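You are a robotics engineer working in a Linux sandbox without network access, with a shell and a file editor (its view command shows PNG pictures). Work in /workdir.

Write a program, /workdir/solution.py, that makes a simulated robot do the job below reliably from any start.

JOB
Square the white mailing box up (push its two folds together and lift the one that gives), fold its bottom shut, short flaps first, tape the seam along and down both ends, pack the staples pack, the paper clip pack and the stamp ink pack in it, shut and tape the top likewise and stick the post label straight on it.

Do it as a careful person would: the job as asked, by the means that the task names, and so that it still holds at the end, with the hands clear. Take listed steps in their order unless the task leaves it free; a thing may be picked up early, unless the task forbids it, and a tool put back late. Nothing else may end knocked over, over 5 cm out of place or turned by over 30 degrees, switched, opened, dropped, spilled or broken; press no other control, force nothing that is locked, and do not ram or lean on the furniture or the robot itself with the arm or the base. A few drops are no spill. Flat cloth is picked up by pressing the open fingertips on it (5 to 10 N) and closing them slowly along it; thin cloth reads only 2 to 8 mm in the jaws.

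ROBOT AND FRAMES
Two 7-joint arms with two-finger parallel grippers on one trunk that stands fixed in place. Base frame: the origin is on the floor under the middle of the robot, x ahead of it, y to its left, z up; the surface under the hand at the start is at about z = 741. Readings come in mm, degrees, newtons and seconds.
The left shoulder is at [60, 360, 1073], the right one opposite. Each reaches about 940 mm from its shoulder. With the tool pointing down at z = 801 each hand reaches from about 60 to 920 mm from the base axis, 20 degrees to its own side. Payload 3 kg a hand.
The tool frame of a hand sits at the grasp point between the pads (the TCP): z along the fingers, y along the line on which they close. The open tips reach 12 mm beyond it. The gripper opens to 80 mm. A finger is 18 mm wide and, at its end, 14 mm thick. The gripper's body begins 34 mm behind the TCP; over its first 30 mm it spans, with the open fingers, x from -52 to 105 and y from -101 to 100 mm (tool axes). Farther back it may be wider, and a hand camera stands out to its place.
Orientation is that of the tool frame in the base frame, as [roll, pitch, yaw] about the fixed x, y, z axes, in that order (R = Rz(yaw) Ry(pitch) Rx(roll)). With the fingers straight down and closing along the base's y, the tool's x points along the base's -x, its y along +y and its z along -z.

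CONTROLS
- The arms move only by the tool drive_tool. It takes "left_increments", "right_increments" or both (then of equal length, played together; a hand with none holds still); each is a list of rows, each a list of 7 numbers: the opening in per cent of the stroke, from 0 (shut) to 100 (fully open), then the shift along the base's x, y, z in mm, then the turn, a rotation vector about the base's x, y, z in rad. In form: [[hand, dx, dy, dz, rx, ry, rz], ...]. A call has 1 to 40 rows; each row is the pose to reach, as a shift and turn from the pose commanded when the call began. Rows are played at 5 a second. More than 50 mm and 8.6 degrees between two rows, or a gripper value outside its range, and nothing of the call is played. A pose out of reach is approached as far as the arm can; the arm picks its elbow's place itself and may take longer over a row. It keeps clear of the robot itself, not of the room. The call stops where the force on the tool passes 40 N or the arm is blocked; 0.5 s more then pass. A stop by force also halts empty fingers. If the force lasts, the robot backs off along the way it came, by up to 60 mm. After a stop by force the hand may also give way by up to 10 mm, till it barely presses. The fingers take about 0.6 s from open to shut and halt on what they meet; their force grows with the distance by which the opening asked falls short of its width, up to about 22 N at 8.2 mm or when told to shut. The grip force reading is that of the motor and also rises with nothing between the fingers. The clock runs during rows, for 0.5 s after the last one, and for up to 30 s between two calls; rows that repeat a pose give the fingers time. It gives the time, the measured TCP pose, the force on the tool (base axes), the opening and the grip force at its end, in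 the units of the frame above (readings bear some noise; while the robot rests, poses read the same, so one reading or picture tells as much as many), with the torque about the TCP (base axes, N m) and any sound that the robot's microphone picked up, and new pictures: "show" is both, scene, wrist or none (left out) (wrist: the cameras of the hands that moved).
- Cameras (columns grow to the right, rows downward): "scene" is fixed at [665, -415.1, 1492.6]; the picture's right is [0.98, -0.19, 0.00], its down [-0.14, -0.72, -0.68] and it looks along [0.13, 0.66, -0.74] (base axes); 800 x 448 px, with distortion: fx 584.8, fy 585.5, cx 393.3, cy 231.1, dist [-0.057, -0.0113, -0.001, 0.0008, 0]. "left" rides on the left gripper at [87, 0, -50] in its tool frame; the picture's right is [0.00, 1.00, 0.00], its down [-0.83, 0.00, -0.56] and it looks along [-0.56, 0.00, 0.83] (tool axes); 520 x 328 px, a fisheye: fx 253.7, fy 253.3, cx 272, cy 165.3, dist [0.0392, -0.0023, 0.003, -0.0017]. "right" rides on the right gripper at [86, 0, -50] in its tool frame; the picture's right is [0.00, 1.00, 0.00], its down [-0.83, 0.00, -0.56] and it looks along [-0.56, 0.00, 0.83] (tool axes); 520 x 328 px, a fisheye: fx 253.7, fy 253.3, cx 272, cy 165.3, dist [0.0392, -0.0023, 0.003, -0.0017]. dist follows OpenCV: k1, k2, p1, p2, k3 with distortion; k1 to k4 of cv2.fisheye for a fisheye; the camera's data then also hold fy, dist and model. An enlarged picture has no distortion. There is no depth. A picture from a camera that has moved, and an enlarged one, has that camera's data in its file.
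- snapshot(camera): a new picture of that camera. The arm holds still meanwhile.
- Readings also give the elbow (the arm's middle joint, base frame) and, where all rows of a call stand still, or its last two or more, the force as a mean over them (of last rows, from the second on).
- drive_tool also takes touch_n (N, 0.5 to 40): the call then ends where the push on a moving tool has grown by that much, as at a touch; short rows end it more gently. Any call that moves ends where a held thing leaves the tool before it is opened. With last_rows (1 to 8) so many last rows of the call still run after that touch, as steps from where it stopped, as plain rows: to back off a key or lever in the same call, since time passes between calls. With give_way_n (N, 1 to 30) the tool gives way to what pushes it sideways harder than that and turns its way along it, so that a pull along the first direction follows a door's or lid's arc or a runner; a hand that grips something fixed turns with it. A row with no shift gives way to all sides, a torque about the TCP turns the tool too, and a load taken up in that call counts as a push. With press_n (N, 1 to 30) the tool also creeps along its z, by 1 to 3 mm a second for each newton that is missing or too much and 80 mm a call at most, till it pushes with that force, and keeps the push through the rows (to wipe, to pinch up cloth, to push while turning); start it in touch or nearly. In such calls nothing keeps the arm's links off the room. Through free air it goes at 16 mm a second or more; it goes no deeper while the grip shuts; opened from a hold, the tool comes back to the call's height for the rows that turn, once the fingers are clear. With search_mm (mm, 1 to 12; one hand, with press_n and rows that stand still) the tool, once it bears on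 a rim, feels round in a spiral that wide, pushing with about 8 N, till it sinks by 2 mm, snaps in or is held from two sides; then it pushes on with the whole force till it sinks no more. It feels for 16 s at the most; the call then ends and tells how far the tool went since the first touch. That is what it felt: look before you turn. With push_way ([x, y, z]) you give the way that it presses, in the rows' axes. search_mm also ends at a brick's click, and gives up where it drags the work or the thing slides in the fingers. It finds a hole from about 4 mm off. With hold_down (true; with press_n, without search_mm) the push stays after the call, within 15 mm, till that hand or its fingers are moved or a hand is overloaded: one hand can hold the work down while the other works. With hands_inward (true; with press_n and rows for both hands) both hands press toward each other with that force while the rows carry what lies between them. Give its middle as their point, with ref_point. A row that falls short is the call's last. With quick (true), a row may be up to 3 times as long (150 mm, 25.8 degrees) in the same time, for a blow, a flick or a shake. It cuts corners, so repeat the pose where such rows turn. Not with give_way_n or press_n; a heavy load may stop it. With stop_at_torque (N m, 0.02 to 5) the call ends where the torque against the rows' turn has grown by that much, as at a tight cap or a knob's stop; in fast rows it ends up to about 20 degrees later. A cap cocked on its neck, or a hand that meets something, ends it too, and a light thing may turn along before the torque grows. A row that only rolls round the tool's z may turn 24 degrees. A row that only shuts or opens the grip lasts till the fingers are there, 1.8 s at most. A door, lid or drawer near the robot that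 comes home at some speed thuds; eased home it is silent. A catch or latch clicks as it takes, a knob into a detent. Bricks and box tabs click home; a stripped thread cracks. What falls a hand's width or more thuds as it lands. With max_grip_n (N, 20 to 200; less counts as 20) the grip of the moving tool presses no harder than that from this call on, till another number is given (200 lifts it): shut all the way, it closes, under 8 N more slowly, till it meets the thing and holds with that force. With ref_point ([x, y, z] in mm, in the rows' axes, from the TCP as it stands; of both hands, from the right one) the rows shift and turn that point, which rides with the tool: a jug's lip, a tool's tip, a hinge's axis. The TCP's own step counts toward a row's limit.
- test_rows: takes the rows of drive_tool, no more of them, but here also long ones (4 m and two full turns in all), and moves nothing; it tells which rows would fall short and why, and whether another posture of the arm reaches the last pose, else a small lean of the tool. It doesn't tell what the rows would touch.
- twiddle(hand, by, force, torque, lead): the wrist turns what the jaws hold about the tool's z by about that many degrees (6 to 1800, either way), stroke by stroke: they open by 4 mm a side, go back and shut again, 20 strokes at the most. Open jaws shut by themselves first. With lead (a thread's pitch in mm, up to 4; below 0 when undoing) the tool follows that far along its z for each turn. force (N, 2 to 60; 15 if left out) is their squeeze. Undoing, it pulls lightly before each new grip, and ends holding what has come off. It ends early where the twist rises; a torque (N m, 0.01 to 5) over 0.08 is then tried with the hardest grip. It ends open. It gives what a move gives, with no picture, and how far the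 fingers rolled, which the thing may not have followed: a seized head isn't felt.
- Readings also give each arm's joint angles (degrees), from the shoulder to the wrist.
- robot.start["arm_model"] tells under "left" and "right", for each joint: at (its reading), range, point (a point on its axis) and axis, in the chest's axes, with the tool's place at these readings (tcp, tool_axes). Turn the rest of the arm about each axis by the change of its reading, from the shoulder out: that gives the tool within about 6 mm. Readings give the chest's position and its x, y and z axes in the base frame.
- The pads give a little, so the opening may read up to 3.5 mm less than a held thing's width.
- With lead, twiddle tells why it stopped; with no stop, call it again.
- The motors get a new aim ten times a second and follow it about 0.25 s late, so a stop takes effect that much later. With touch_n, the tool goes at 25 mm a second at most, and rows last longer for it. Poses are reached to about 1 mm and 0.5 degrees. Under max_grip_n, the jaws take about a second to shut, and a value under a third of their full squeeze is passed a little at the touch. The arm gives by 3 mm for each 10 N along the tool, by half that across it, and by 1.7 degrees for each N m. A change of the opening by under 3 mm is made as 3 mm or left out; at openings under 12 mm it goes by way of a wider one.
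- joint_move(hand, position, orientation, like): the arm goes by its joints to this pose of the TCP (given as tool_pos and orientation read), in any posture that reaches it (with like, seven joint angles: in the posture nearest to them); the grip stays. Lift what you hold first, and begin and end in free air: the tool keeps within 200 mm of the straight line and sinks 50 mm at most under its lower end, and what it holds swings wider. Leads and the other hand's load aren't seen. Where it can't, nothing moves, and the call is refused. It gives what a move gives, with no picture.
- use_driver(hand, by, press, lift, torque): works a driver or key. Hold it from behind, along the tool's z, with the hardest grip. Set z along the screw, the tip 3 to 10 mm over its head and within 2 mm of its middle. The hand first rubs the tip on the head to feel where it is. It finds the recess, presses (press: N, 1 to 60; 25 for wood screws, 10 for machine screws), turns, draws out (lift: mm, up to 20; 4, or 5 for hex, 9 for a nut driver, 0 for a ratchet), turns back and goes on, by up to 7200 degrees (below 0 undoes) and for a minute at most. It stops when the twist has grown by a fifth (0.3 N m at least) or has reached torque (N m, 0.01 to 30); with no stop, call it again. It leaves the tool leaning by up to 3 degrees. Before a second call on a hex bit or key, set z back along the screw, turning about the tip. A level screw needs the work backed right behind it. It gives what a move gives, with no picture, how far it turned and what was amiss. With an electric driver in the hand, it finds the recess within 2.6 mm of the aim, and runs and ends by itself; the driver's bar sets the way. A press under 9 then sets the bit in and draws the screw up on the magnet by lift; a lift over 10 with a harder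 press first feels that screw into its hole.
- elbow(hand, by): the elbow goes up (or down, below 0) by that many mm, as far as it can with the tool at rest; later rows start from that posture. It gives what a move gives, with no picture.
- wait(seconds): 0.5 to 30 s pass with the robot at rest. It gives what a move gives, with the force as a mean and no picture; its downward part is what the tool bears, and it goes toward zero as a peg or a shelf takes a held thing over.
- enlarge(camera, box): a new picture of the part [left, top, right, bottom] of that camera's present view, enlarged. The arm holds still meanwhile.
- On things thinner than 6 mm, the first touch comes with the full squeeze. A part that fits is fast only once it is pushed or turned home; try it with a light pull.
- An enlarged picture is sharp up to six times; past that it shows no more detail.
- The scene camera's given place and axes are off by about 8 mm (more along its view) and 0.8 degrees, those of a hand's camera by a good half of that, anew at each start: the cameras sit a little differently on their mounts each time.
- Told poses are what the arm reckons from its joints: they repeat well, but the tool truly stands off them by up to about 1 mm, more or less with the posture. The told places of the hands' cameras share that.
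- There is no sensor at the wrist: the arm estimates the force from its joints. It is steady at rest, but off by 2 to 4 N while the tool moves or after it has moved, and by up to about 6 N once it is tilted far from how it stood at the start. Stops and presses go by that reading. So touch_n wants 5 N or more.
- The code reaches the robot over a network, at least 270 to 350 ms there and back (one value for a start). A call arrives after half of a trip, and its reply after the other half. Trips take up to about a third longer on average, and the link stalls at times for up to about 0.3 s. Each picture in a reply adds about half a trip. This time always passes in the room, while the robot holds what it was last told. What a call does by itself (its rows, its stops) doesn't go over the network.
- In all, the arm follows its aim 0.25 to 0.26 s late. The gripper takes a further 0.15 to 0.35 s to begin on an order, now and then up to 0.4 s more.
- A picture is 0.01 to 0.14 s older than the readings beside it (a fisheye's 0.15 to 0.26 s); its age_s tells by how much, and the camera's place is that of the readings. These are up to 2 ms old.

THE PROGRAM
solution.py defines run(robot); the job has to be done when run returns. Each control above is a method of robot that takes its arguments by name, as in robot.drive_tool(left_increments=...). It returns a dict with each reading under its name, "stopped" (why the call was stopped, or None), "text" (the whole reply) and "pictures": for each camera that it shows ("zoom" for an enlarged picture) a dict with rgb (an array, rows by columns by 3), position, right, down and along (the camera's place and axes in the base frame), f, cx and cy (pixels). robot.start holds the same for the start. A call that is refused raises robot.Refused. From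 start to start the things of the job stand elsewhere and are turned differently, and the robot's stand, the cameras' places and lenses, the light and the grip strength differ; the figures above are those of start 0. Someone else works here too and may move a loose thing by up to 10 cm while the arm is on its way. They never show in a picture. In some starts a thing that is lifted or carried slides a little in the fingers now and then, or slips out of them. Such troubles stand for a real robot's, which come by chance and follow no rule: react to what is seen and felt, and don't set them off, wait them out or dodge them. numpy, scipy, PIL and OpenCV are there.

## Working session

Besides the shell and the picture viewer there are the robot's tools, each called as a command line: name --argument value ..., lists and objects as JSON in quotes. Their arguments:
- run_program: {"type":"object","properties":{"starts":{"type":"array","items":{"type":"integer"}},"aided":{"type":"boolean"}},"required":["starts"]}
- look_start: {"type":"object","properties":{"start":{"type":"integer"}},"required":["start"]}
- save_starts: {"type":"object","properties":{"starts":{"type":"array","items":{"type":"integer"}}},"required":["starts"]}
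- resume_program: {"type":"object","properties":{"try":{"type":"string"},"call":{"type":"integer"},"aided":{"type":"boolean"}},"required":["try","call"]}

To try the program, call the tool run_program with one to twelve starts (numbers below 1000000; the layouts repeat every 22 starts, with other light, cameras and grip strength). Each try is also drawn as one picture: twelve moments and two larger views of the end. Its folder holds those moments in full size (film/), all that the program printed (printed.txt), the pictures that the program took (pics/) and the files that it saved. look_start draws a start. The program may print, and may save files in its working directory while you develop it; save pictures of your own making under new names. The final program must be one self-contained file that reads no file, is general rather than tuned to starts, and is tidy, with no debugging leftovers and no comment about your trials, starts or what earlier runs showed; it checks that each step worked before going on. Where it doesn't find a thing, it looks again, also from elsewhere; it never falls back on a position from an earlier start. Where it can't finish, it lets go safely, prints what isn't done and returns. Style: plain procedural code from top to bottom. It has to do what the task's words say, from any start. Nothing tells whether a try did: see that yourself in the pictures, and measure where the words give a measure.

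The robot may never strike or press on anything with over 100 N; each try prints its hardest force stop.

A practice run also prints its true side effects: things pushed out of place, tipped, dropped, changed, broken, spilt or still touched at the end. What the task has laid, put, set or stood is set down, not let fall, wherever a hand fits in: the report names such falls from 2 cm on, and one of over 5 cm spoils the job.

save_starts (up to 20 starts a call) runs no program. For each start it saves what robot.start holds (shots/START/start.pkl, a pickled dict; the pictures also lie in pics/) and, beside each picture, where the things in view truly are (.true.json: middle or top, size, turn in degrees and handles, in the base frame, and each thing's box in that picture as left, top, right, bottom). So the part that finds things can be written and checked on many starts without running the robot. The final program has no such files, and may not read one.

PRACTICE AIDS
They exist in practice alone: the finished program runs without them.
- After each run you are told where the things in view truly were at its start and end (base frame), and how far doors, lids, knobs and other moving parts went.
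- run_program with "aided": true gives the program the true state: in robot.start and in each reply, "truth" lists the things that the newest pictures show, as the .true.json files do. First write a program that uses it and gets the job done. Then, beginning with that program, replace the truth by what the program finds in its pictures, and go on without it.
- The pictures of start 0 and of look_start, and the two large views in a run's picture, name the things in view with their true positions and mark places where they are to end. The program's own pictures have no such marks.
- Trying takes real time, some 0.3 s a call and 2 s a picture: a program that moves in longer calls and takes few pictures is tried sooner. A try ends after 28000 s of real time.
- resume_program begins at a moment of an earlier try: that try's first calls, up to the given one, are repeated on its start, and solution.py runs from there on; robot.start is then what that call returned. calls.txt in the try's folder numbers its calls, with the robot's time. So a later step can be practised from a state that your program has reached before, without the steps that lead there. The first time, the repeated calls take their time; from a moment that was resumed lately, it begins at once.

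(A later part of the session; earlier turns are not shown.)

```bash
cd /workdir && cat p/6find.py p/dev.py b.py sub.py
```

```text
def drum(x, y, radius, low, high, colour, count=6):
    side = radius * np.tan(np.pi / 2 / count)
    return [(block(frame((x, y, 0), rot(Z, 180 * i / count)), (-radius, -side, low), (radius, side, high)), colour) for i in range(count)]


def looks(name):
    """A thing's parts and their colours, in its own frame."""
    if name == "tape gun":
        handle = block(np.eye(4), (-291, 23, -13.5), (-163, 43, 13.5))
        ribbon = block(frame((-10.7, -5.4, 0), rot(Z, 117)), (0, -0.4, -24), (96, 0.4, 24))
        return ([(handle, "red"), (ribbon, "tape")] + drum(-103.6, 59.6, 53.2, -23, 23, "tape")
                + drum(-103.6, 59.6, 36.6, 23, 24, "red") + drum(0, 0, 12, -25, 25, "tape", 4))
    colours = {"box": ["card"] * 12 + ["tape"], "label feeder": ["dark", "paper"], "label": ["paper"], "leaflet": ["card"],
               "board": ["board"], "staples pack": ["blue"], "paper clip pack": ["yellow"], "stamp ink pack": ["red"]}
    return list(zip(shape(name), colours[name]))


def moved(F, x):
    return F @ frame((x[0], x[1], 0), rot(Z, x[2]))


def around(F, xs, ys, turns):
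    places = np.array([F @ frame(R=rot(Z, turn)) for turn in turns])[:, None].repeat(len(xs) * len(ys), 1)
    places[:, :, :3, 3] = at(F, [(x, y, 0) for x in xs for y in ys])
    return places.reshape(-1, 4, 4)


def all_over(name):
    """Places for a thing all over the table."""
    height, step, turns = {"tape gun": (29, 20, range(-138, -40, 8)), "label feeder": (75, 20, range(-48, 49, 8)),
                           "box": (0, 25, range(-48, 49, 8) if S["form"]["stance"] == "lying" else range(-90, 90, 10)),
                           "leaflet": (0, 20, range(-18, 19, 6)), "board": (0, 20, range(-18, 19, 6))}.get(name, (8, 15, range(0, 180, 20)))
    return around(shifted(S["at"]["table"], height * Z), range(0, 520, step), range(-1200, 0, step), turns)


def flaps_free(form):
    return form["stance"] in ("standing", "upright") and not form["taped"]


def settle(name, F, pics, form):
    """Fit a thing that stands about there; gives how well it fits, its place and the box's form."""
    others = solids("table", "room", "board", "label", name, *["wings"] * (name == "box")) + carried()
    own = [b for b, colour in looks(name)]
    start, spread = [0, 0, 0], [12, 12, 6]
    if name == "box":
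        start += [form["shear"]] + form["upper"]
        spread += [0.01 if form["shear"] < 5 else 5 if form["stance"] == "lying" else 3] + [8 if flaps_free(form) else 0.01] * 4
    if name in PACKS:
        F = shifted(F, (S["at"]["table"][2, 3] - F[2, 3]) * Z)
        F = shifted(F, 8 * Z * (distance(F[:3, 3], S["solids"].get("board", [])) < 2))

    def form_of(x):
        return dict(form, shear=x[3], upper=list(x[4:])) if name == "box" else form

    def model(x):
        return [(moved(F, x) @ T, half) for T, half in (shape(name, form_of(x)) if name == "box" else own)], S["mount"]

    x, match = fit(model, start, spread, pics, others, spacing=6 if name in ("box", "leaflet") else 3.5)
    return match, moved(F, x), form_of(x)


def flap_angles(F, form, pics):
    """Try each upper flap at all its angles and keep the one that the pictures show."""
    upper = list(form["upper"])
    for side in (0, 2, 1, 3):
        angles, worth = np.r_[upper[side], np.arange(-100, 111, 7)], []
        for angle in angles:
            blocks = [(F @ T, half) for T, half in shape("box", dict(form, upper=upper[:side] + [angle] + upper[side + 1:]))]
            flap = [blocks.pop(3 * side + 1)]
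            worth.append(np.sum(matches(outline(flap, 8), flap, pics, blocks, 2.5) - 0.45) + 5 * (not worth))
        upper[side] = angles[np.argmax(worth)]
    return upper


def search(name, pics, places=None):
    """The best fit of a thing in the pictures, near its last place or at one of the places given."""
    fits, form = [], S["form"]
    if places is None:
        steps = np.arange(-120, 121, 15)
        fits, places = [settle(name, S["at"][name], pics, form)], around(S["at"][name], steps, steps, range(-40, 41, 8))
    favour = [0.05] * len(fits) + [0] * 4
    fits += [settle(name, F, pics, form) for F in likely_places(looks(name), places, pics, 4)]
    match, F, form = fits[np.argmax(np.add(favour, [match for match, F, form in fits]))]
    if name == "box" and flaps_free(form):
        upper = flap_angles(F, form, pics)
        if upper != form["upper"]:
            return settle(name, F, pics, dict(form, upper=upper))
    return match, F, form


def locate(name, pics, places=None, enough=ENOUGH):
    """Take note of where the pictures show a thing, if they do."""
    match, F, form = search(name, pics, places)
    seen(name, pics, match, F, form, "locate" if places is None else "all")  # DEV
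    if match > enough:
        S["form"] = form
        put(name, F)
    return match > enough


def still_there(name, hands):
    """Whether a thing is where it was; the place of a small one is made more exact."""
    pics = pictures([*hands] + ["scene"] * (name == "box"))
    match, F, form = search(name, pics)
    seen(name, pics, match, F, form, "check")  # DEV
    there = match > 0.8 * ENOUGH and np.all(np.less(gap(F, S["at"][name]), (8, 4) if name == "box" else (12, 8)))
    if there and name != "box":
        put(name, F)
    return there


def seen_hold(hand, camera):
    """The hand's hold on its load as a camera shows it: the load may have slid and turned between the pads."""
    name, hold = S["held"][hand]

    def slid(x):
        return hold @ frame((x[0], 0, x[1]), rot(Y, x[2]))

    def model(x):
        return [(measured(hand) @ inv(slid(x)) @ T, half) for (T, half), colour in looks(name)], S["mount"]

    pics = pictures([camera])
    x, match = fit(model, [0, 0, 0], [4, 3, 5], pics, [], (40, 24, 12, 4, 2.5, 2), 2.5)
    held(hand, pics, x, match)  # DEV
    return slid(x) if match > 0.8 * ENOUGH else hold


def guess_white(pic):
    """The tones of white card in a camera, judged from the table's wood."""
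    tones = pic["tones"][::2, ::2].reshape(-1, 3)
    tones = tones[tones[:, 0] > np.percentile(tones[:, 0], 98) - 0.7]
    wood = tones[tones[:, 2] > np.percentile(tones[:, 2], 85)]
    return np.median(wood, 0) - (-0.3, 0.055, 0.185)


def find_table(pics, height):
    """The table's front left corner, where the wood ends at the floor and at the wall."""
    def rim(off, z):
        return [(off, y, z) for y in range(-1160, -20, 60)] + [(x, y, 0) for x in range(20, 380, 45) for y in (-off, off - 1200)]

    F = frame((525, 570, height))
    for xs, ys, turns, off in ((np.arange(-250, 251, 20),) * 2 + (np.arange(-27, 28, 2), 25), (np.arange(-32, 33, 4),) * 2 + (np.arange(-3, 3.1, 0.3), 6)):
        places = around(F, xs, ys, turns)
        worth = np.zeros(len(places))
        for pic in pics:
            maps = cv2.blur(cv2.merge([colour_map(pic, "wood"), open_view(pic)]), (7, 7))
            on, beside = (sample(maps, project(pic, at_each(places, P))) for P in (rim(off, 0), rim(-off, -27)))
            worth += np.sum((on - beside)[..., 0] * (on * beside)[..., 1], 1)
        F = places[np.argmax(worth)]
    log("table", F[:3, 3], heading(F[:, 0]), worth.max())  # DEV
    if worth.max() > 10:
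        put("table", F)
        put("room", F)
    return worth.max() > 10


def calibrate(pics, doubt):
    """Fit the cameras' mounts, and their white, to the flat box, whose height is in doubt by that much."""
    F, blocks = S["at"]["box"], shape("box")

    def place(x):
        return F @ frame(x[:3], rot(Z, x[3]))

    def model(x):
        return [(place(x) @ T, half) for T, half in blocks], dict(zip((*HANDS, "scene"), x[4:].reshape(3, 6)))

    spread = [30, 30, doubt, 10] + ([4.5] * 3 + [0.3] * 3) * 2 + [8, 8, 15, 0.6, 0.6, 0.6]
    x, match = fit(model, np.zeros(22), spread, pics, [], (10, 10, 10, 8, 5, 3, 2, 2))
    put("box", place(x))
    each = [matches(outline(blocks, 6), S["solids"]["box"], [pic], []) for pic in pics]
    log("calibrate", x[:4], "%.2f" % match, [(len(m), round(m.mean(), 2)) for m in each if len(m)], x[4:])  # DEV
    if min([match] + [found.mean() for found in each if len(found) > 100]) < ENOUGH:
        return False
    P = at(place(x), [(a, b, 10) for a in range(-100, 101, 20) for b in range(-240, 100, 20)])
    for camera in S["mount"]:
        tones = np.vstack([sample(pic["tones"], project(pic, P)[None])[0][in_view(pic, P, [])] for pic in pics if pic["name"] == camera])
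        if len(tones) > 20:
            S["white"][camera] = np.median(tones, 0)
    for pic in pics:
        pic["maps"].clear()
    return True


# ---- DEV ----
import pickle, base64, zlib, traceback, time
np.set_printoptions(precision=1, suppress=True, linewidth=200)
D = {"calls": 0, "T": {}, "n": 0, "t0": time.time()}
def log(*a, loud=False):
    if loud or D.get("dry"): print(*a)
    with open("log.txt", "a") as f: print(D["calls"], *a, file=f)
def extra(reply):
    return " | ".join(l for l in reply["text"].split("\n") if not l.startswith(("clock", "left_", "right_", "chest")) and "joints allow" not in l and "so far" not in l)
def st(tag="", hands=HANDS):
    r = S["last"]
    log(tag, " ".join("%s %s F%s w%.1f" % (h[0].upper(), np.array(r[h + "_tool_pos"]), force(h), width(h)) for h in hands), extra(r)[:200])
def gs(B):
    G = inv(B) @ measured("right") @ inv(S["held"]["right"][1]); C = inv(B) @ S["aim"]["right"] @ inv(S["held"]["right"][1])
    log(" gun cmd", C[:3, 3], "is", G[:3, 3], "F", force("right") @ B[:3, :3], "FL", force("left") @ B[:3, :3], "w", width("right"), extra(S["last"])[:50])
def truth():
    return D["T"]
def take_truth(r):
    for t in r.get("truth") or []:
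        D["T"][t["name"].replace("white mailing ", "")] = dict(t, call=D["calls"])
        if t["name"] == "staples pack": D.setdefault("zt", t["foot_top_z"][0] - 8)
def fresh():
    return {k: t for k, t in D["T"].items() if t["call"] >= D.get("moved", 0)}
def angles():
    return " ".join("%s=%.0f" % ("".join(w[:2] if w in ("back", "bottom") else w[0] for w in k.split()[1:]), t["now"]) for k, t in sorted(fresh().items(), key=lambda k: k[0].split()[2:] + k[0].split()) if "now" in t and abs(t["now"]) > 2.5)
class Logged:
    def __init__(s, robot): s.robot = robot
    def __getattr__(s, k):
        f = getattr(s.robot, k)
        if k in ("start", "Refused"): return f
        def call(**a):
            D["calls"] += 1
            if k not in ("snapshot", "enlarge"): D["moved"] = D["calls"]
            r = f(**a); take_truth(r)
            x = extra(r)
            if k in ("drive_tool", "joint_move") and (r["stopped"] and "touch_n" not in a or "heard" in x and x.replace("rip", "").replace("snap", "").replace("heard:", "").strip(" ,|")): log("  !", D["calls"], k, x[:160], loud=True)
            return r
        return call
_begin = begin
def begin(robot):
    _begin(Logged(robot)); take_truth(robot.start)
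    if RESUME:
        s, d = pickle.loads(zlib.decompress(base64.b64decode(RESUME))); S.update(s); D.update(d, t0=time.time())
def dev_skip(i, words):
    if i < D.get("step", 0) or i > LAST: return True
    D["step"] = i
    log("==", i, words, "call", D["calls"], "clock %.0f real %.0f cpu %.0f" % (S["last"]["clock"], time.time() - D["t0"], time.process_time()))
    pickle.dump(({k: v for k, v in S.items() if k not in ("robot", "last")}, D), open("state%d.pkl" % i, "wb"))
def dev_fail():
    log("".join(traceback.format_exc().splitlines(True)[1:])[-1200:]); st("at call %d" % D["calls"]); print("  call", D["calls"]); record("fail", None, pictures(["left", "right", "scene"])); log(angles())
def dev_end():
    print("end: step", D["step"], "calls", D["calls"], "clock %.0f real %.0f" % (S["last"]["clock"], time.time() - D["t0"]))
    if LAST < 99: D["step"] += 1; pickle.dump(({k: v for k, v in S.items() if k not in ("robot", "last")}, D), open("state%d.pkl" % D["step"], "wb"))
    return LAST < 99
def off(A, B):
    e = inv(A) @ B; return np.r_[e[:3, 3], (heading(e[:3, 0]) + 90) % 180 - 90]
def seen(name, pics, match, F, form, kind):
    G = true_pose(name) if "zt" in D else None
    fl = lambda f: np.r_[f["shear"], f["upper"]]
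    e = off(G, F) if G is not None else None
    log(" ", kind, name, "rec", D["n"] + 1, "%.2f" % match, "moved", off(S["at"][name], F)[[0, 1, 3]] if name in S["at"] else None, "err", e,
        *((fl(form).round(), (fl(form) - fl(true_form())).round() if "zt" in D else "") if name == "box" else ()),
        loud=D["step"] > 0 and (match < .45 or kind != "check" and e is not None and np.abs(e[[0, 1, 3]]).max() > 4))
    record(kind, name, pics if D["step"] else [], fit=(match, F, form))
def held(hand, pics, x, match):
    log("  held", S["held"][hand][0], "rec", D["n"] + 1, "%.2f" % match, x); record("held", None, pics, x=x)
def surveyed(pics):
    log("surveyed z err", S["at"]["table"][2, 3] - D.get("zt", np.nan)); record("calib", "box", pics, all=dict(D["T"]))
def true_pose(name):
    T = fresh(); zt = D["zt"]
    if name == "box":
        if "box" not in T and S["form"]["stance"] == "lying" and "box back wall" in T:
            b = T["box back wall"]; ax = -np.array(b["axis"]); F = frame([*b["centre"][:2], zt], rot(Z, heading(ax)))
            return F @ frame(150 * cos(180 - b["now"]) * Y)
        if "box" not in T: return None
        b = T["box"]; c = np.array(b["centre"]); stance = S["form"]["stance"]
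        if stance == "lying": return frame([*c[:2], zt], rot(Z, b["yaw"] + 90))
        n = rot(Z, b["yaw"]) @ Y if stance != "on end" else S["at"]["box"][:3, 1]
        if stance == "on end":
            ax = [np.array(t["axis"]) for k, t in T.items() if k.endswith("wall") and "axis" in t]
            if ax: n = np.cross(Z, ax[0])
        ref = np.array(T["box back wall"]["centre"]) if "box back wall" in T else S["at"]["box"][:3, 3]
        n = unit(n) * np.sign(n @ (ref - c))
        m = (c + T["box back wall"]["centre"]) / 2 if "box back wall" in T else c + 77 * n
        F = frame([*m[:2], zt], rot(Z, heading(n) + 90))
        return F @ frame(R=rot(Z, 180 * (F[:3, 0] @ S["at"]["box"][:3, 0] < 0)))
    key = {"tape gun": "red tape gun", "label feeder": "post label", "label": "post label", "board": "order board"}.get(name, name)
    if key not in T: return None
    t = T[key]; c = t["centre"]
    if name == "tape gun": return frame([*c[:2], zt + 29], rot(Z, t["yaw"])) @ frame((141.5, -50.5, 0))
    if name == "label": return frame(c, rot(Z, t["yaw"] + 90))
    if name == "label feeder": return frame([*c[:2], zt + 75], rot(Z, t["yaw"] + 90)) @ frame((-50, 0, 0))
    if name == "board": return frame([*c[:2], zt], rot(Z, t["yaw"] + 90))
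    return frame([*c[:2], t["foot_top_z"][0] + 0.3], rot(Z, t["yaw"] + 90 * (name == "paper clip pack")))
def true_form():
    T = fresh(); form = dict(S["form"], upper=list(S["form"]["upper"]))
    if form["stance"] == "lying":
        for k, s in (("box left wall", 1), ("box right wall", 1), ("box back wall", -1)):
            if k in T: form["shear"] = 90 + s * (T[k]["now"] - 90)
    elif form["stance"] != "on end":
        F = true_pose("box")
        for k, t in T.items():
            if k.endswith("bottom flap" if form["stance"] == "standing" else "top flap") and F is not None:
                form["upper"][int(round(heading(at(inv(F), t["pivot"])) / 90) + 1) % 4] = t["now"]
    return form
def record(kind, name, pics, **more):
    D["n"] += 1
    if D.get("dry"): return
    P = [dict(p, rgb=cv2.imencode(".png", p["rgb"])[1]) for p in pics]
    P = [{k: v for k, v in p.items() if not (isinstance(v, np.ndarray) and v.size > 1e4 and k != "rgb") and k != "maps"} for p in P]
    pickle.dump(dict(kind=kind, name=name, pics=P, S={k: v for k, v in S.items() if k not in ("robot", "last")}, last={k: v for k, v in S["last"].items() if k not in ("pictures", "truth")},
                     T=fresh(), pose=true_pose(name) if name and "zt" in D else None, form=true_form() if "form" in S and "zt" in D else None, step=D.get("step"), call=D["calls"], zt=D.get("zt"), **more), open("rec%03d.pkl" % D["n"], "wb"))
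def sync():
    S["aim"] = {h: measured(h) for h in HANDS}; S["grip"] = {h: width(h) for h in HANDS}
# usage: b.py [final|see] [last=N] [run_start step]
import sys,glob,re,pickle,base64,zlib,py_compile,os
open('/workdir/solution.py','w').write('def run(robot): print("BUILD FAILED")\n'); a=sys.argv[1:]; mode=a.pop(0); last=99
if a and a[0].startswith('last='): last=int(a.pop(0)[5:])
s="".join(open(f).read() for f in sorted(glob.glob('/workdir/p/[0-9]*.py')))
if mode=='final': s="".join(l for l in s.splitlines(True) if not l.rstrip().endswith('# DEV'))
else:
    res=None
    if a:
        k=a[0].split('_'); d=glob.glob('/workdir/runs/%03d_start%s'%(int(k[0]),k[1] if k[1:] else '*'))[0]; raw=open(d+'/state%s.pkl'%a[1],'rb').read(); res=base64.b64encode(zlib.compress(raw))
        print("resume",os.path.basename(d),"call",pickle.loads(raw)[1]["calls"])
    dev=open('/workdir/p/dev.py').read()+"RESUME=%r\nLAST=%d\n"%(res,last)
    k=s.index("STEPS = ["); s=s[:k]+dev+"\n\n"+s[k:]
open('/workdir/solution.py','w').write(s); py_compile.compile('/workdir/solution.py',doraise=True)
def sub(f,a,b,n=1):
    s=open(f).read(); assert s.count(a)>=1,(f,a); assert n==0 or s.count(a)==n,(f,a,s.count(a)); open(f,'w').write(s.replace(a,b))
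def fn(f,name,new):
    """replace a whole top-level function"""
    import re
    s=open(f).read(); m=re.search(r'^def %s\(.*?(?=\n\n\n|\n*\Z)'%name,s,re.S|re.M); assert m,name
    open(f,'w').write(s[:m.start()]+new.strip('\n')+s[m.end():] if new else s[:m.start()]+s[m.end()+3:])
```

```bash
cd /workdir && sed -n 1,300p p/7job.py
```

```text
def view(hand, point, azimuth, far, slope, other_idle=True):
    """Bring a hand's camera to look at a point from that far and that steeply, or less steeply or askew if the arm wants it."""
    sight, poses = unit((-.56, 0, .83)), []
    for roll, less in product((0, -35, 35, -70, 70), (0, 6, 12)):
        R = rot(Z, azimuth) @ rot(Y, slope - less - 56) @ tool(0 * Z, -Z, -X)[:3, :3] @ rot(sight, roll)
        poses.append(frame(point - R @ (far * sight + (87, 0, -50)), R))
    room = postures(hand, [np.eye(4)], poses, solids(), 16)[1].max(1)
    room = np.minimum(room, hand_clearance([np.eye(4)], 80, poses, solids()) / 3)
    grip(hand, 80)
    travel(hand, [poses[np.argmax(np.minimum(room, 8))]], other_idle)


def nearest_first(hands, point):
    return sorted(hands, key=lambda hand: np.linalg.norm(S["aim"][hand][:2, 3] - point[:2]))


def look_at(name, hands=HANDS):
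    """Find a thing with the free hands' cameras; failing that, look from elsewhere and all over the table."""
    hands = [hand for hand in hands if hand not in S["held"]]
    for swing, farther in ((0, 0), (20, 80), (-10, 0), (35, 40)):
        before = S["at"][name]
        middle = at(before, np.mean([T[:3, 3] for T, half in shape(name)], 0))
        for i, hand in enumerate(nearest_first(hands, middle)):
            if name == "box":
                view(hand, middle, heading(middle) + (swing - 62) * SIDE[hand], 400 + farther, 52, i == 0)
            else:
                view(hand, middle, heading(middle - 360 * SIDE[hand] * Y) + swing * SIDE[hand], 300 + farther, 56)
        pics = pictures(hands)
        if not locate(name, pics):
            locate(name, pics + pictures(["scene"]), all_over(name))
        elif gap(before, S["at"][name])[0] < 50:
            return pics
    raise Trouble("the %s was not found as it should be" % name)


def expect(F=None, **form):
    """See that the box has become so; if not, it is taken to be as it was."""
    place, old = S["at"]["box"], dict(S["form"])
    reform(F, **form)
    try:
        return look_at("box")
    except Trouble:
        reform(place, **old)
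        raise


def approach(name, ways, openings, base=lambda F: F, keep_off=()):
    """Bring the hands to the beginning of their ways at a thing, and see that it is still there; gives the ways."""
    confirmed = False
    for attempt in range(4):
        before = S["at"][name]
        for i, hand in enumerate(nearest_first(ways, before[:3, 3])):
            grip(hand, openings[hand] if isinstance(openings, dict) else openings)
            travel(hand, placed(base(before), ways)[hand], i == 0, [(base(before) @ T, half) for T, half in keep_off])
        if still_there(name, list(ways)) or confirmed:
            return placed(base(S["at"][name]), ways)
        look_at(name, HANDS if name == "box" else list(ways))
        confirmed = gap(before, S["at"][name])[0] < 5
    raise Trouble("the %s does not stay in its place" % name)


def look_over_table(swing):
    """Pictures of both ends of the table and of its middle."""
    pics = []
    for hand, x, y in (("left", 250, -520), ("left", 280, -280), ("right", 250, -680), ("right", 180, -980))[not swing::1 + (not swing)]:
        point = at(S["at"]["table"], (x, y, 30))
        view(hand, point, heading(point - 360 * SIDE[hand] * Y) + swing * SIDE[hand], 350, 56)
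        pics += pictures([hand])
    return pics + pictures(["scene"])


def find_all(names, pics, enough=ENOUGH):
    """Search the table for things, in these pictures and then in others; gives the names of those not found."""
    for swing in (20, -10, None):
        names = [name for name in names if not locate(name, pics, all_over(name), enough)]
        if not names or swing is None:
            return names
        pics = look_over_table(swing)


def feel_table():
    """The table's height, felt at a free spot."""
    down, table = tool(12 * Z, -Z, -X), S["at"]["table"]
    spots = [table @ frame((x, y, 0)) for x in (60, 100) for y in range(-420, -200, 30)]
    clear = hand_clearance([down], 30, spots, solids("table", "room"))
    T = spots[np.argmax(np.minimum(clear, 45))] @ down
    grip("left", 30)
    travel("left", [shifted(T, 130 * Z), T], True)
    go("left", shifted(T, 25 * Z), step=20)
    height = touch_down("left", 50)[2, 3] - 12.3
    go("left", shifted(T, 130 * Z))
    return height


def survey():
    """Find the table and the flat box, set the cameras right on the box, then find the other things."""
    S.update(at={}, solids={}, form=dict(stance="lying", shear=2, upper=[0, 0, 0, 0], lower=0, taped=False))
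    S["mount"] = {camera: np.zeros(6) for camera in (*HANDS, "scene")}
    for attempt in range(3):
        first = pictures(S["mount"])
        S["white"] = {pic["name"]: guess_white(pic) for pic in first}
        if find_table(first, TABLE_HEIGHT):
            break
        move({hand: [shifted(S["aim"][hand], (-30, 0, 50))] for hand in HANDS})
    check("table" in S["at"], "the table was not found")
    locate("leaflet", first, all_over("leaflet"))
    check(not find_all(["box"], first, 0.6 * ENOUGH), "the flat box was not found")
    middle, pics = at(S["at"]["box"], -75 * Y), []
    for hand in HANDS[::-1]:
        park(HANDS[hand == "left"])
        for azimuth, far, slope in ((-85, 320, 68), (20, 330, 50), (-30, 270, 50)):
            view(hand, middle + 40 * SIDE[hand] * Y, heading(middle) + azimuth * SIDE[hand], far, slope)
            pics += pictures([hand])
    pics += look_over_table(0)
    check(locate("box", pics[:6], enough=0.4 * ENOUGH) and calibrate(pics, 10), "the box does not lie still")
    find_table(first + pics, S["at"]["box"][2, 3])
    find_all(["leaflet", "board"], first + pics)
    missing = find_all([*PACKS, "tape gun", "label feeder"], pics[6:])
    check(not missing, "not found: " + ", ".join(missing))
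    up = feel_table() - S["at"]["table"][2, 3]
    for name, F in S["at"].items():
        put(name, shifted(F, up * Z))
    calibrate(pics, 0.1)
    find_table(first + pics, S["at"]["table"][2, 3])
    put("box", shifted(S["at"]["box"], (S["at"]["table"] - S["at"]["box"])[2, 3] * Z))
    surveyed(first + pics)  # DEV
    look_at("box")


def best_place(ways, turns, radius, near, depths=(80, 100, 120, 140), more=(), free=None, local=()):
    """The place on the table, facing away from the robot by one of the turns, where the hands best do these ways."""
    table = S["at"]["table"]
    ahead = at(inv(table), (640, 0, 0))[1]
    spots = [at(table, (x, ahead + y, 0)) for x in depths for y in range(-150, 301, 30)]
    places = np.array([frame(p, rot(Z, heading(p) + turn)) for p in spots for turn in turns] + list(more))
    things = solids("box", "wings", "table")
    clear = np.min([hand_clearance(way, opening, places, things) for hand, way, opening in ways], 0)
    clear = np.minimum(clear, [free(F) for F in places] if free else distance(places[:, :3, 3], things) - radius)
    depth = at(inv(table), places[:, :3, 3])[:, 0]
    worth = 2 * np.minimum(clear, 8) + 0.3 * np.minimum(clear, 25) + 0.1 * np.minimum(depth, 115)
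    worth += [4 * (max(gap(F, near)) < 1) - gap(F, near)[0] / 100 for F in places]
    room = np.full(len(places), 25.0)
    likely = np.argsort(np.abs(places[:, 1, 3]) / 20 + places[:, 0, 3] / 20 - worth)[:90]
    for hand, way, opening in ways:
        room[likely] = np.minimum(room[likely], postures(hand, way[::2] + way[-1:], places[likely], solids("box", "wings"), 14, local)[1].max(1))
        likely = likely[np.argsort(-(worth + room)[likely], kind="stable")[:max(25, len(likely) * 3 // 4)]]
    log("place", at(inv(table), places[likely[0]][:3, 3]), heading(places[likely[0]][:3, 0]).round(), "room %.0f clear %.0f" % (room[likely[0]], clear[likely[0]]))  # DEV
    return places[likely[0]]


def both(ways, opening, F=np.eye(4)):
    return [(hand, way, opening) for hand, way in placed(F, ways).items()]


def slide_flat_box():
    """Slide the flat box clear of its neighbours and on to where both hands have room at its folds."""
    start, things = S["at"]["box"], solids("box", "wings", "table")
    rim = [(x, y, z) for x in np.linspace(-126, 126, 13) for y in np.linspace(-261, 110, 17) for z in (5, 20)
           if abs(x) > 125 or abs(y + 75) > 180]

    def margin(F):
        return distance(at(F, rim), things).min()

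    steps = [frame((x, y, 0)) for x in (-15, 0) for y in range(-60, 61, 10)]
    aside = max(steps, key=lambda step: min(margin(start @ step), 6) - np.linalg.norm(step[:3, 3]) / 20)
    was = margin(start @ aside)

    def free(F):
        on_way = distance([at(between(start @ aside, F, t), rim) for t in np.linspace(0.2, 1, 5)], things).min(1)
        return on_way[-1] + 3 * min(0, on_way.min() - min(was - 1, 5))

    work = both(squaring_ways(27), 40) + both(opening_ways(), 50) + both(rolling_ways(113, 95, 125.5, -45), 60)
    goal = best_place(work, (-20, -10, 0, 10), 0, start, (85, 105, 125, 150), [start], free)
    if max(gap(start, goal)) > 1:
        approach("box", sliding_ways(aside, inv(start) @ goal), 60)
        check(gap(start, S["at"]["box"])[0] < 15, "the box has been moved")
        ways = placed(S["at"]["box"], sliding_ways(aside, inv(S["at"]["box"]) @ goal))
        move(part(ways, 1, 2))
        for hand, way in ways.items():
            up = touch_down(hand, 30)[2, 3] - way[2][2, 3] - 3
            ways[hand] = [shifted(T, up * Z) for T in way]
        move(part(ways, 2, -1), step=12, turn=3)
        move(part(ways, -1), step=15)
        expect(goal)
        check(np.all(np.less(gap(goal, S["at"]["box"]), (25, 8))), "the box did not slide to its place")


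def lift_fold():
    if S["form"]["shear"] > 15:
        return
    ways = approach("box", opening_ways(), 50)
    move({hand: [shifted(ways[hand][1], 18 * Z)] for hand in HANDS})
    felt = [touch_down(hand, 30)[2, 3] - 12 - S["at"]["table"][2, 3] for hand in HANDS]
    log("felt", felt)  # DEV
    check(max(felt) < 4, "a finger came down on the box")
    ways = {hand: [shifted(T, up * Z) for T in ways[hand]] for hand, up in zip(HANDS, felt)}
    move(part(ways, 1, 11), step=5)
    move(part(ways, 11), step=12)
    expect(shear=27)
    check(S["form"]["shear"] > 15, "the fold did not stay up")


def square_box():
    if S["form"]["shear"] > 80:
        return
    ways = approach("box", squaring_ways(S["form"]["shear"]), {"left": 50, "right": 40})
    move(part(ways, 1, 2), step=20)
    move({"left": ways["left"][2:-2], "right": ways["right"][2:-10]}, step=6)
    go("left", *ways["left"][-2:])
    go("right", *ways["right"][-10:-5], step=6)
    wait(3 if S["form"]["shear"] < 60 else 20)
    go("right", *ways["right"][-5:], step=6)
    expect(shear=90)
    check(S["form"]["shear"] > 80, "the box does not stay square")


def roll(half, before, after, first, base, goal):
    """Tip the box a quarter turn away from the robot between both hands, carrying the clamp's foot to the goal."""
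    approach("box", rolling_ways(half, before, after, first, inv(base(S["at"]["box"])) @ goal), 60, base)
    F = base(S["at"]["box"])
    ways = placed(F, rolling_ways(half, before, after, first, inv(F) @ goal))
    move(part(ways, 1, 2), step=20)
    move(part(ways, 2, 3), step=5)
    move(part(ways, 3, -2), step=15)
    move(part(ways, -2, -1), step=5)
    move(part(ways, -1))


def turn_box(goal, rim, sides):
    """Pinch the flap of one of those sides and drag the box round to the goal, which may be met either way round."""
    def way(start, hold, end):
        drag = [between(start, end, t) @ hold[-1] for t in np.linspace(0.1, 1, 10)]
        return [start @ T for T in hold] + drag + [shifted(drag[-1], 55 * Z)]

    start = S["at"]["box"]
    holds = [hold for side in sides for hold in flap_holds(rim, side, S["form"]["upper"][side])]
    ends = [end for end in (goal, goal @ frame(R=rot(Z, 180))) if gap(start, end)[1] < 135]
    choices = [(hand, hold, end) for hand in HANDS for hold in holds for end in ends]
    rooms = []
    for hand, hold, end in choices:
        parked = block(frame(R=rot(Z, heading(start[:3, 3]))) @ frame((0, -SIDE[hand] * 400, start[2, 3])), (0, -170, 250), (500, 170, 900))
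        room = postures(hand, way(start, hold, end), [np.eye(4)], solids("box", "wings") + [parked], 20)[1].max()
        rooms.append(min(room, 30) - gap(start, end)[1] / 10)
    hand, hold, end = choices[np.argmax(rooms)]
    log("turn", hand, np.array(rooms))  # DEV
    park(HANDS[hand == "left"])
    approach("box", {hand: [inv(start) @ T for T in way(start, hold, end)]}, 50)
    poses = way(S["at"]["box"], hold, end)
    go(hand, *poses[:2], step=15)
    check(grip(hand, 0) > 0.8, "the jaws missed the flap")
    go(hand, *poses[2:-1], step=15, turn=5)
    grip(hand, 40)
    go(hand, poses[-1])
    expect(end, long=0.75 * np.mean(S["form"]["upper"][::2]))
    check(np.all(np.less(gap(end, S["at"]["box"]), (25, 8))), "the box did not turn to its place")


def taping_place(top):
    first, second, cut, away = taping_way(top)
    work = [("right", [T @ GUN_HOLD for T in first + second + cut], 22), ("left", holding_way(top), 60)]
    if top > STANDING:
        work += both(long_flap_ways(STANDING, 0), 70) + both(rolling_ways(78.5, 126, 114, -45), 60)
        work += both(rolling_ways(78.5, 114, 75, -60), 60)
    else:
        work += both(long_flap_ways(UPRIGHT, -65), 70) + both(labelling_ways(top), 50)
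    return best_place(work, (-20, -10, 0, 10), 135, S["at"]["box"])


def stand_box_up():
    work = both(short_flap_ways(STANDING, 155), 80) + both(rolling_ways(113, 95, 125.5, -45), 60, frame(18 * X))
    goal = best_place(work, (-20, -10, 0, 10), 135, S["at"]["box"])
    middle = frame(-HALF_W * cos(S["form"]["shear"]) * Y)
    roll(113, 95, 125.5, -45, lambda F: F @ middle, goal @ frame(18 * X))
    expect(goal @ frame(R=rot(Z, 90)), stance="standing", shear=90)


def fold_short_flaps(rim):
    ways = approach("box", short_flap_ways(rim, 155), 80, lambda F: facing(F, 90))
    move(part(ways, 1, 2), step=15)
    move(part(ways, 2, -4), step=6)
    wait(12)
    move(part(ways, -4, -1), step=8)
    move(part(ways, -1))
    expect(short=92)
    check(min(S["form"]["upper"][1::2]) > 82, "a short flap springs up too far")


def fold_long_flaps(rim):
    ways = approach("box", long_flap_ways(rim, min(S["form"]["upper"][::2])), 70, facing)
    move(part(ways, 1, 2), step=15)
    move(part(ways, 2, -4), step=6)
    wait(30)
    move(part(ways, -4), step=10)
    expect(long=50)
    check(min(S["form"]["upper"][::2]) > 38, "a long flap springs up too far")


def fetch_gun():
```

```bash
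cd /workdir && sed -n 300,600p p/7job.py
```

```text
def fetch_gun():
    look_at("tape gun", ["right"])
    way = approach("tape gun", {"right": [shifted(GUN_HOLD, 100 * Z)] + [T @ GUN_HOLD for T in raising_way()]}, 60)["right"]
    go("right", *way[:2], step=20)
    check(abs(grip("right", 0) - 22) < 3, "the jaws missed the gun's handle")
    take("right", "tape gun", GUN_HOLD)
    go("right", *way[2:], step=15, turn=4)


def put_gun_back():
    F, hold = S["at"]["tape gun"], S["held"]["right"][1]
    way = [F @ T @ hold for T in raising_way()[::-1]]
    travel("right", way)
    go("right", *way, step=12, turn=4)
    grip("right", 60)
    del S["held"]["right"]
    go("right", shifted(way[-1], 100 * Z))
    put("tape gun", F)


def run_tape(top):
    """Run the gun up the far end, along the seam and down the near end, while the left hand holds the flaps down."""
    def legs(F, deeper=0):
        return [[F @ T @ S["held"]["right"][1] for T in way] for way in taping_way(top, deeper)]

    F = facing(S["at"]["box"])
    travel("right", sum(legs(F)[:3], []), True)
    view("left", at(F, (HALF_L + 25, 0, top + 110)), heading(F[:3, 0]) - 15, 330, 32, False)
    take("right", "tape gun", seen_hold("right", "left"))
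    check(width("right") > 19, "the gun has slipped out")
    gun_way = block(frame(top * Z), (55, -25, 100), (190, 25, 310))
    pressing = approach("box", {"left": holding_way(top)}, 60, facing, [gun_way])["left"]
    go("left", *pressing[:2], step=15)
    go("left", pressing[2], step=6)
    F = facing(S["at"]["box"])
    first, second, cut, away = legs(F)
    travel("right", first + second + cut)
    go("right", *first[1:3], step=15)
    for deeper in np.arange(0, 10, 1.5):
        stuck = "rip" in go("right", legs(F, deeper)[0][3], step=3)
        gs(F)  # DEV
        if stuck:
            break
    check(stuck, "the tape did not take hold")
    roller = inv(F) @ measured("right") @ inv(S["held"]["right"][1])
    wall = np.clip(roller[0, 3] - HALF_L - 15, -2, 4)
    F = F @ frame(wall * X)
    first, second, cut, away = legs(F, deeper + wall + 1)
    for T in first[4:]:
        go("right", T, step=6)
        gs(F)  # DEV
        check(width("right") < 24, "the gun's roller is caught")
    go("left", pressing[3], step=8)
    grip("left", 80)
    go("left", *pressing[4:7])
    go("left", pressing[7], step=5)
    for T in second:
        go("right", T, step=6, turn=3)
        gs(F)  # DEV
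    for T in cut:
        told = go("right", T, turn=2)
        gs(F)  # DEV
        if "snap" in told:
            break
    go("right", *away, step=10)
    go("left", pressing[6], pressing[5], step=10)


def tape_seam(top):
    if not holds("right", "tape gun"):
        fetch_gun()
    run_tape(top)
    put_gun_back()
    pics = expect(long=90, short=90, taped=True)
    F = facing(S["at"]["box"])
    for hand, (end, azimuth) in zip(HANDS if F[1, 3] > 0 else HANDS[::-1], ((1, -115), (-1, -30))):
        view(hand, at(F, (end * HALF_L, 0, top - 20)), heading(F[:3, 0]) + azimuth * SIDE[hand], 320, 44)
        pics += pictures([hand])
    seam = [(x, y, top + 2) for x in range(-100, 101, 10) for y in (-8, 8)]
    ends = [[(end * (HALF_L + 4), y, top - down) for down in range(8, 33, 4) for y in (-8, 8)] for end in (1, -1)]
    shares = [coloured(pics, at(F, P), "tape", S["solids"]["box"]) for P in (seam, *ends)]
    log("tape", np.round(shares, 2), loud=not min(shares) > .9); record("tape", "box", pics)  # DEV
    if np.any(np.less(shares, 0.6)):
        reform(taped=False)
        raise Trouble("the tape does not lie all along the seam")


def turn_box_over():
    if S["form"]["stance"] == "standing":
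        goal = facing(S["at"]["box"]) @ frame(23 * X)
        roll(78.5, 126, 114, -45, facing, goal)
        expect(goal, short=0, long=0, stance="on end", lower=90, taped=False)
    goal = S["at"]["box"] @ frame(-23 * X)
    roll(78.5, 114, 75, -60, lambda F: F @ frame(-23 * X), goal)
    expect(goal, stance="upright")


def spread_long_flaps():
    ways = approach("box", spreading_ways(UPRIGHT, 108), 70, facing)
    move(part(ways, 1, 2), step=15)
    move(part(ways, 2, 9), step=8)
    wait(7)
    move(part(ways, 9), step=10)
    expect(long=-65)
    check(max(S["form"]["upper"][::2]) < -50, "a long flap does not stay open")


def pick_pack(name):
    """Take a pack with the left hand; gives the hold as its camera shows it."""
    look_at(name, ["left"])
    F, size = S["at"][name], PACKS[name][1]
    choices = [(F @ frame(R=rot(Z, turn)), pack_hold(name, more), more) for more in (0, 5, 10, 15) for turn in (0, 180)]
    rooms = [min(10, posture("left", [shifted(F @ hold, 50 * Z), F @ hold])[1]) - more / 2 for F, hold, more in choices]
    F, hold, more = choices[np.argmax(rooms)]
    log("hold", np.array(rooms))  # DEV
    put(name, F)
    above, on = approach(name, {"left": [hold @ frame(-70 * Z), hold]}, min(80, size + 24))["left"]
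    go("left", above, on, step=15)
    check(abs(grip("left", size - 5) - size) < 3.8, "the jaws missed the " + name)
    st(name, ["left"])  # DEV
    take("left", name, hold)
    S["first sight"] = seen_hold("left", "left")
    go("left", shifted(on, 15 * Z), shifted(above, 20 * Z), step=15)


def set_pack_down(way):
    """Lower the left hand's pack through its poses and let go of it."""
    name, hold = S["held"]["left"]
    way = [T @ hold for T in way]
    go("left", *way[:-1], step=15)
    go("left", way[-1], step=4)
    st("down", ["left"])  # DEV
    grip("left", min(80, PACKS[name][1] + 14))
    del S["held"]["left"]
    go("left", shifted(way[-1], 30 * Z), step=8)
    go("left", way[0])


def stow(name):
    def way(hold):
        return stowing_way(name, np.clip(np.degrees(np.arcsin(hold[0, 2])) - STOWAGE[name][2], -15, 20))

    if not holds("left", name):
        pick_pack(name)
    hold, size = S["held"]["left"][1], PACKS[name][1]
    approach("box", {"left": [T @ hold for T in way(hold)]}, size - 5, lambda F: facing(F, 90))
    check(width("left") > size - 4.2, "the %s has slipped out" % name)
    sight = seen_hold("left", "left")
    hold, S["first sight"] = hold @ inv(S["first sight"]) @ sight, sight
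    take("left", name, hold)
    F = facing(S["at"]["box"], 90)
    set_pack_down([F @ T for T in way(hold)])
    lid = [np.multiply(PACKS[name], (x, y, 1)) for x in np.linspace(-0.4, 0.4, 9) for y in np.linspace(-0.4, 0.4, 9)]
    pics = pictures(["left"])
    share = coloured(pics, at(F @ stowing_way(name)[-1], lid), looks(name)[0][1], S["solids"]["box"])
    log(name, "share %.2f" % share, loud=not share > .55); record("stowed", name, pics)  # DEV
    check(share > 0.3, "the %s is not seen in the box" % name)


def peel_label():
    look_at("label feeder", ["right"])
    way = approach("label feeder", {"right": peeling_way()}, 80)["right"]
    go("right", *way[:2], step=15)
    go("right", *way[2:5], step=5)
    grip("right", 40)
    go("right", way[5], step=5)
    grip("right", 0)
    go("right", *[S["at"]["label feeder"] @ frame(d) @ peeling_way()[-1] for d in ((-6, 0, 18), (-16, 0, 48), (-36, 0, 108))], step=8)
    record("peeled", None, pictures(["right"]))  # DEV
    take("right", "label", np.eye(4))


def stick_label(top):
    if not holds("right", "label"):
        park("left")
        peel_label()
    ways = approach("box", {"right": labelling_ways(top)["right"]}, 0, facing)
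    go("right", *ways["right"], step=5)
    del S["held"]["right"]
    F = facing(S["at"]["box"])
    pin = placed(F, labelling_ways(top))["left"]
    grip("left", 50)
    travel("left", pin)
    go("left", *pin[1:], step=6)
    grip("right", 10)
    go("right", S["aim"]["right"] @ frame(-35 * Z), step=2)
    go("right", shifted(S["aim"]["right"], 60 * Z))
    go("left", pin[1], pin[0], step=10)
    put("label", F @ frame((0, LABEL_SIDE, top + 1)))


def smooth_label(top):
    way = approach("box", {"left": smoothing_way(top)}, 0, facing)["left"]
    go("left", *way, step=5)
    check(locate("label", look_at("box")), "the label is not seen on the box")
    label = inv(facing(S["at"]["box"])) @ S["at"]["label"]
    log("label", label[:3, 3], heading(label[:3, 0]), loud=True)  # DEV
    check(abs(label[1, 0]) < sin(10), "the label is not straight")


def turn_for_taping(rim):
    turn_box(taping_place(rim + 1.5), rim, (0, 2))


def turn_for_packing():
    work = [("left", [T @ pack_hold(name) for T in stowing_way(name)], 70) for name in PACKS] + both(short_flap_ways(UPRIGHT, 155), 80)
    ends = [block(frame(side * HALF_L * Y), (-HALF_W, -2, 0), (HALF_W, 2, UPRIGHT + FLAP - 4)) for side in (-1, 1)]
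    place = best_place(work, (-45, -35, -25, -15), 135, S["at"]["box"], local=ends)
    turn_box(place @ frame(R=rot(Z, 90)), UPRIGHT, (1, 3))
    park("right")


def back_off():
    """Draw both hands away from what they touch, the right one first, and forget loads that they have lost."""
    for hand in HANDS[::-1]:
        if hand in S["held"] and not holds(hand, "label") and width(hand) < S["grip"][hand] + 0.8:
            del S["held"][hand]
        here = measured(hand)
        ways = [[shifted(here, far * unit(d)) for far in (25, 50, 90)] for d in (Z, Z - 2 * here[:3, 2], Z + SIDE[hand] * Y, Z + X, Z - X)]
        free = [sum(clearance(hand, solve(hand, T, joints(hand))[0], solids())[0] for T in way) for way in ways]
        with suppress(Trouble):
            if hand not in S["held"]:
                grip(hand, max(S["grip"][hand], 30))
            if clearance(hand, joints(hand), solids())[0] < 40:
                go(hand, *ways[np.argmax(free)], step=10)


def let_go():
    """Put down what the hands hold and bring them clear."""
    back_off()
    with suppress(Trouble):
        if holds("right", "tape gun"):
            put_gun_back()
        if "left" in S["held"]:
            name, hold = S["held"]["left"]
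            way = [shifted(S["at"][name], up * Z) for up in (100, 12, 0)]
            travel("left", [T @ hold for T in way], True)
            set_pack_down(way)
    for hand in HANDS if "table" in S["at"] else ():
        with suppress(Trouble):
            park(hand)


STEPS = [("find the things", survey), ("slide the flat box clear", slide_flat_box), ("lift its fold", lift_fold),
         ("square it up", square_box), ("stand it bottom up", stand_box_up),
         ("fold the bottom's short flaps", fold_short_flaps, STANDING), ("turn it for taping", turn_for_taping, STANDING),
         ("fold the bottom's long flaps", fold_long_flaps, STANDING), ("tape the bottom", tape_seam, STANDING + 1.5),
         ("turn it over", turn_box_over), ("spread the top's long flaps", spread_long_flaps),
         ("turn it for packing", turn_for_packing), *[("pack the " + name, stow, name) for name in PACKS],
         ("fold the top's short flaps", fold_short_flaps, UPRIGHT), ("turn it back for taping", turn_for_taping, UPRIGHT),
         ("fold the top's long flaps", fold_long_flaps, UPRIGHT), ("tape the top", tape_seam, UPRIGHT + 1.5),
         ("stick the label on", stick_label, UPRIGHT + 1.5), ("press the label down", smooth_label, UPRIGHT + 1.5)]


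def carry_out(words, step, *arguments):
    """Do a step; where it goes wrong, back off, look at the box and try again."""
    for attempt in range(4):
        try:
            if attempt:
                back_off()
            if attempt and step is not survey:
                look_at("box")
            step(*arguments)
            return True
        except (Trouble, S["robot"].Refused) as trouble:
            print("Could not %s: %s." % (words, trouble))
            dev_fail()  # DEV
    return False


def run(robot):
    begin(robot)
    for i, step in enumerate(STEPS):
        if dev_skip(i, step[0]):  # DEV
            continue  # DEV
        if not carry_out(*step):
            print("Not done:", "; ".join(step[0] for step in STEPS[i:]))
            break
    if dev_end():  # DEV
        return  # DEV
    let_go()
```

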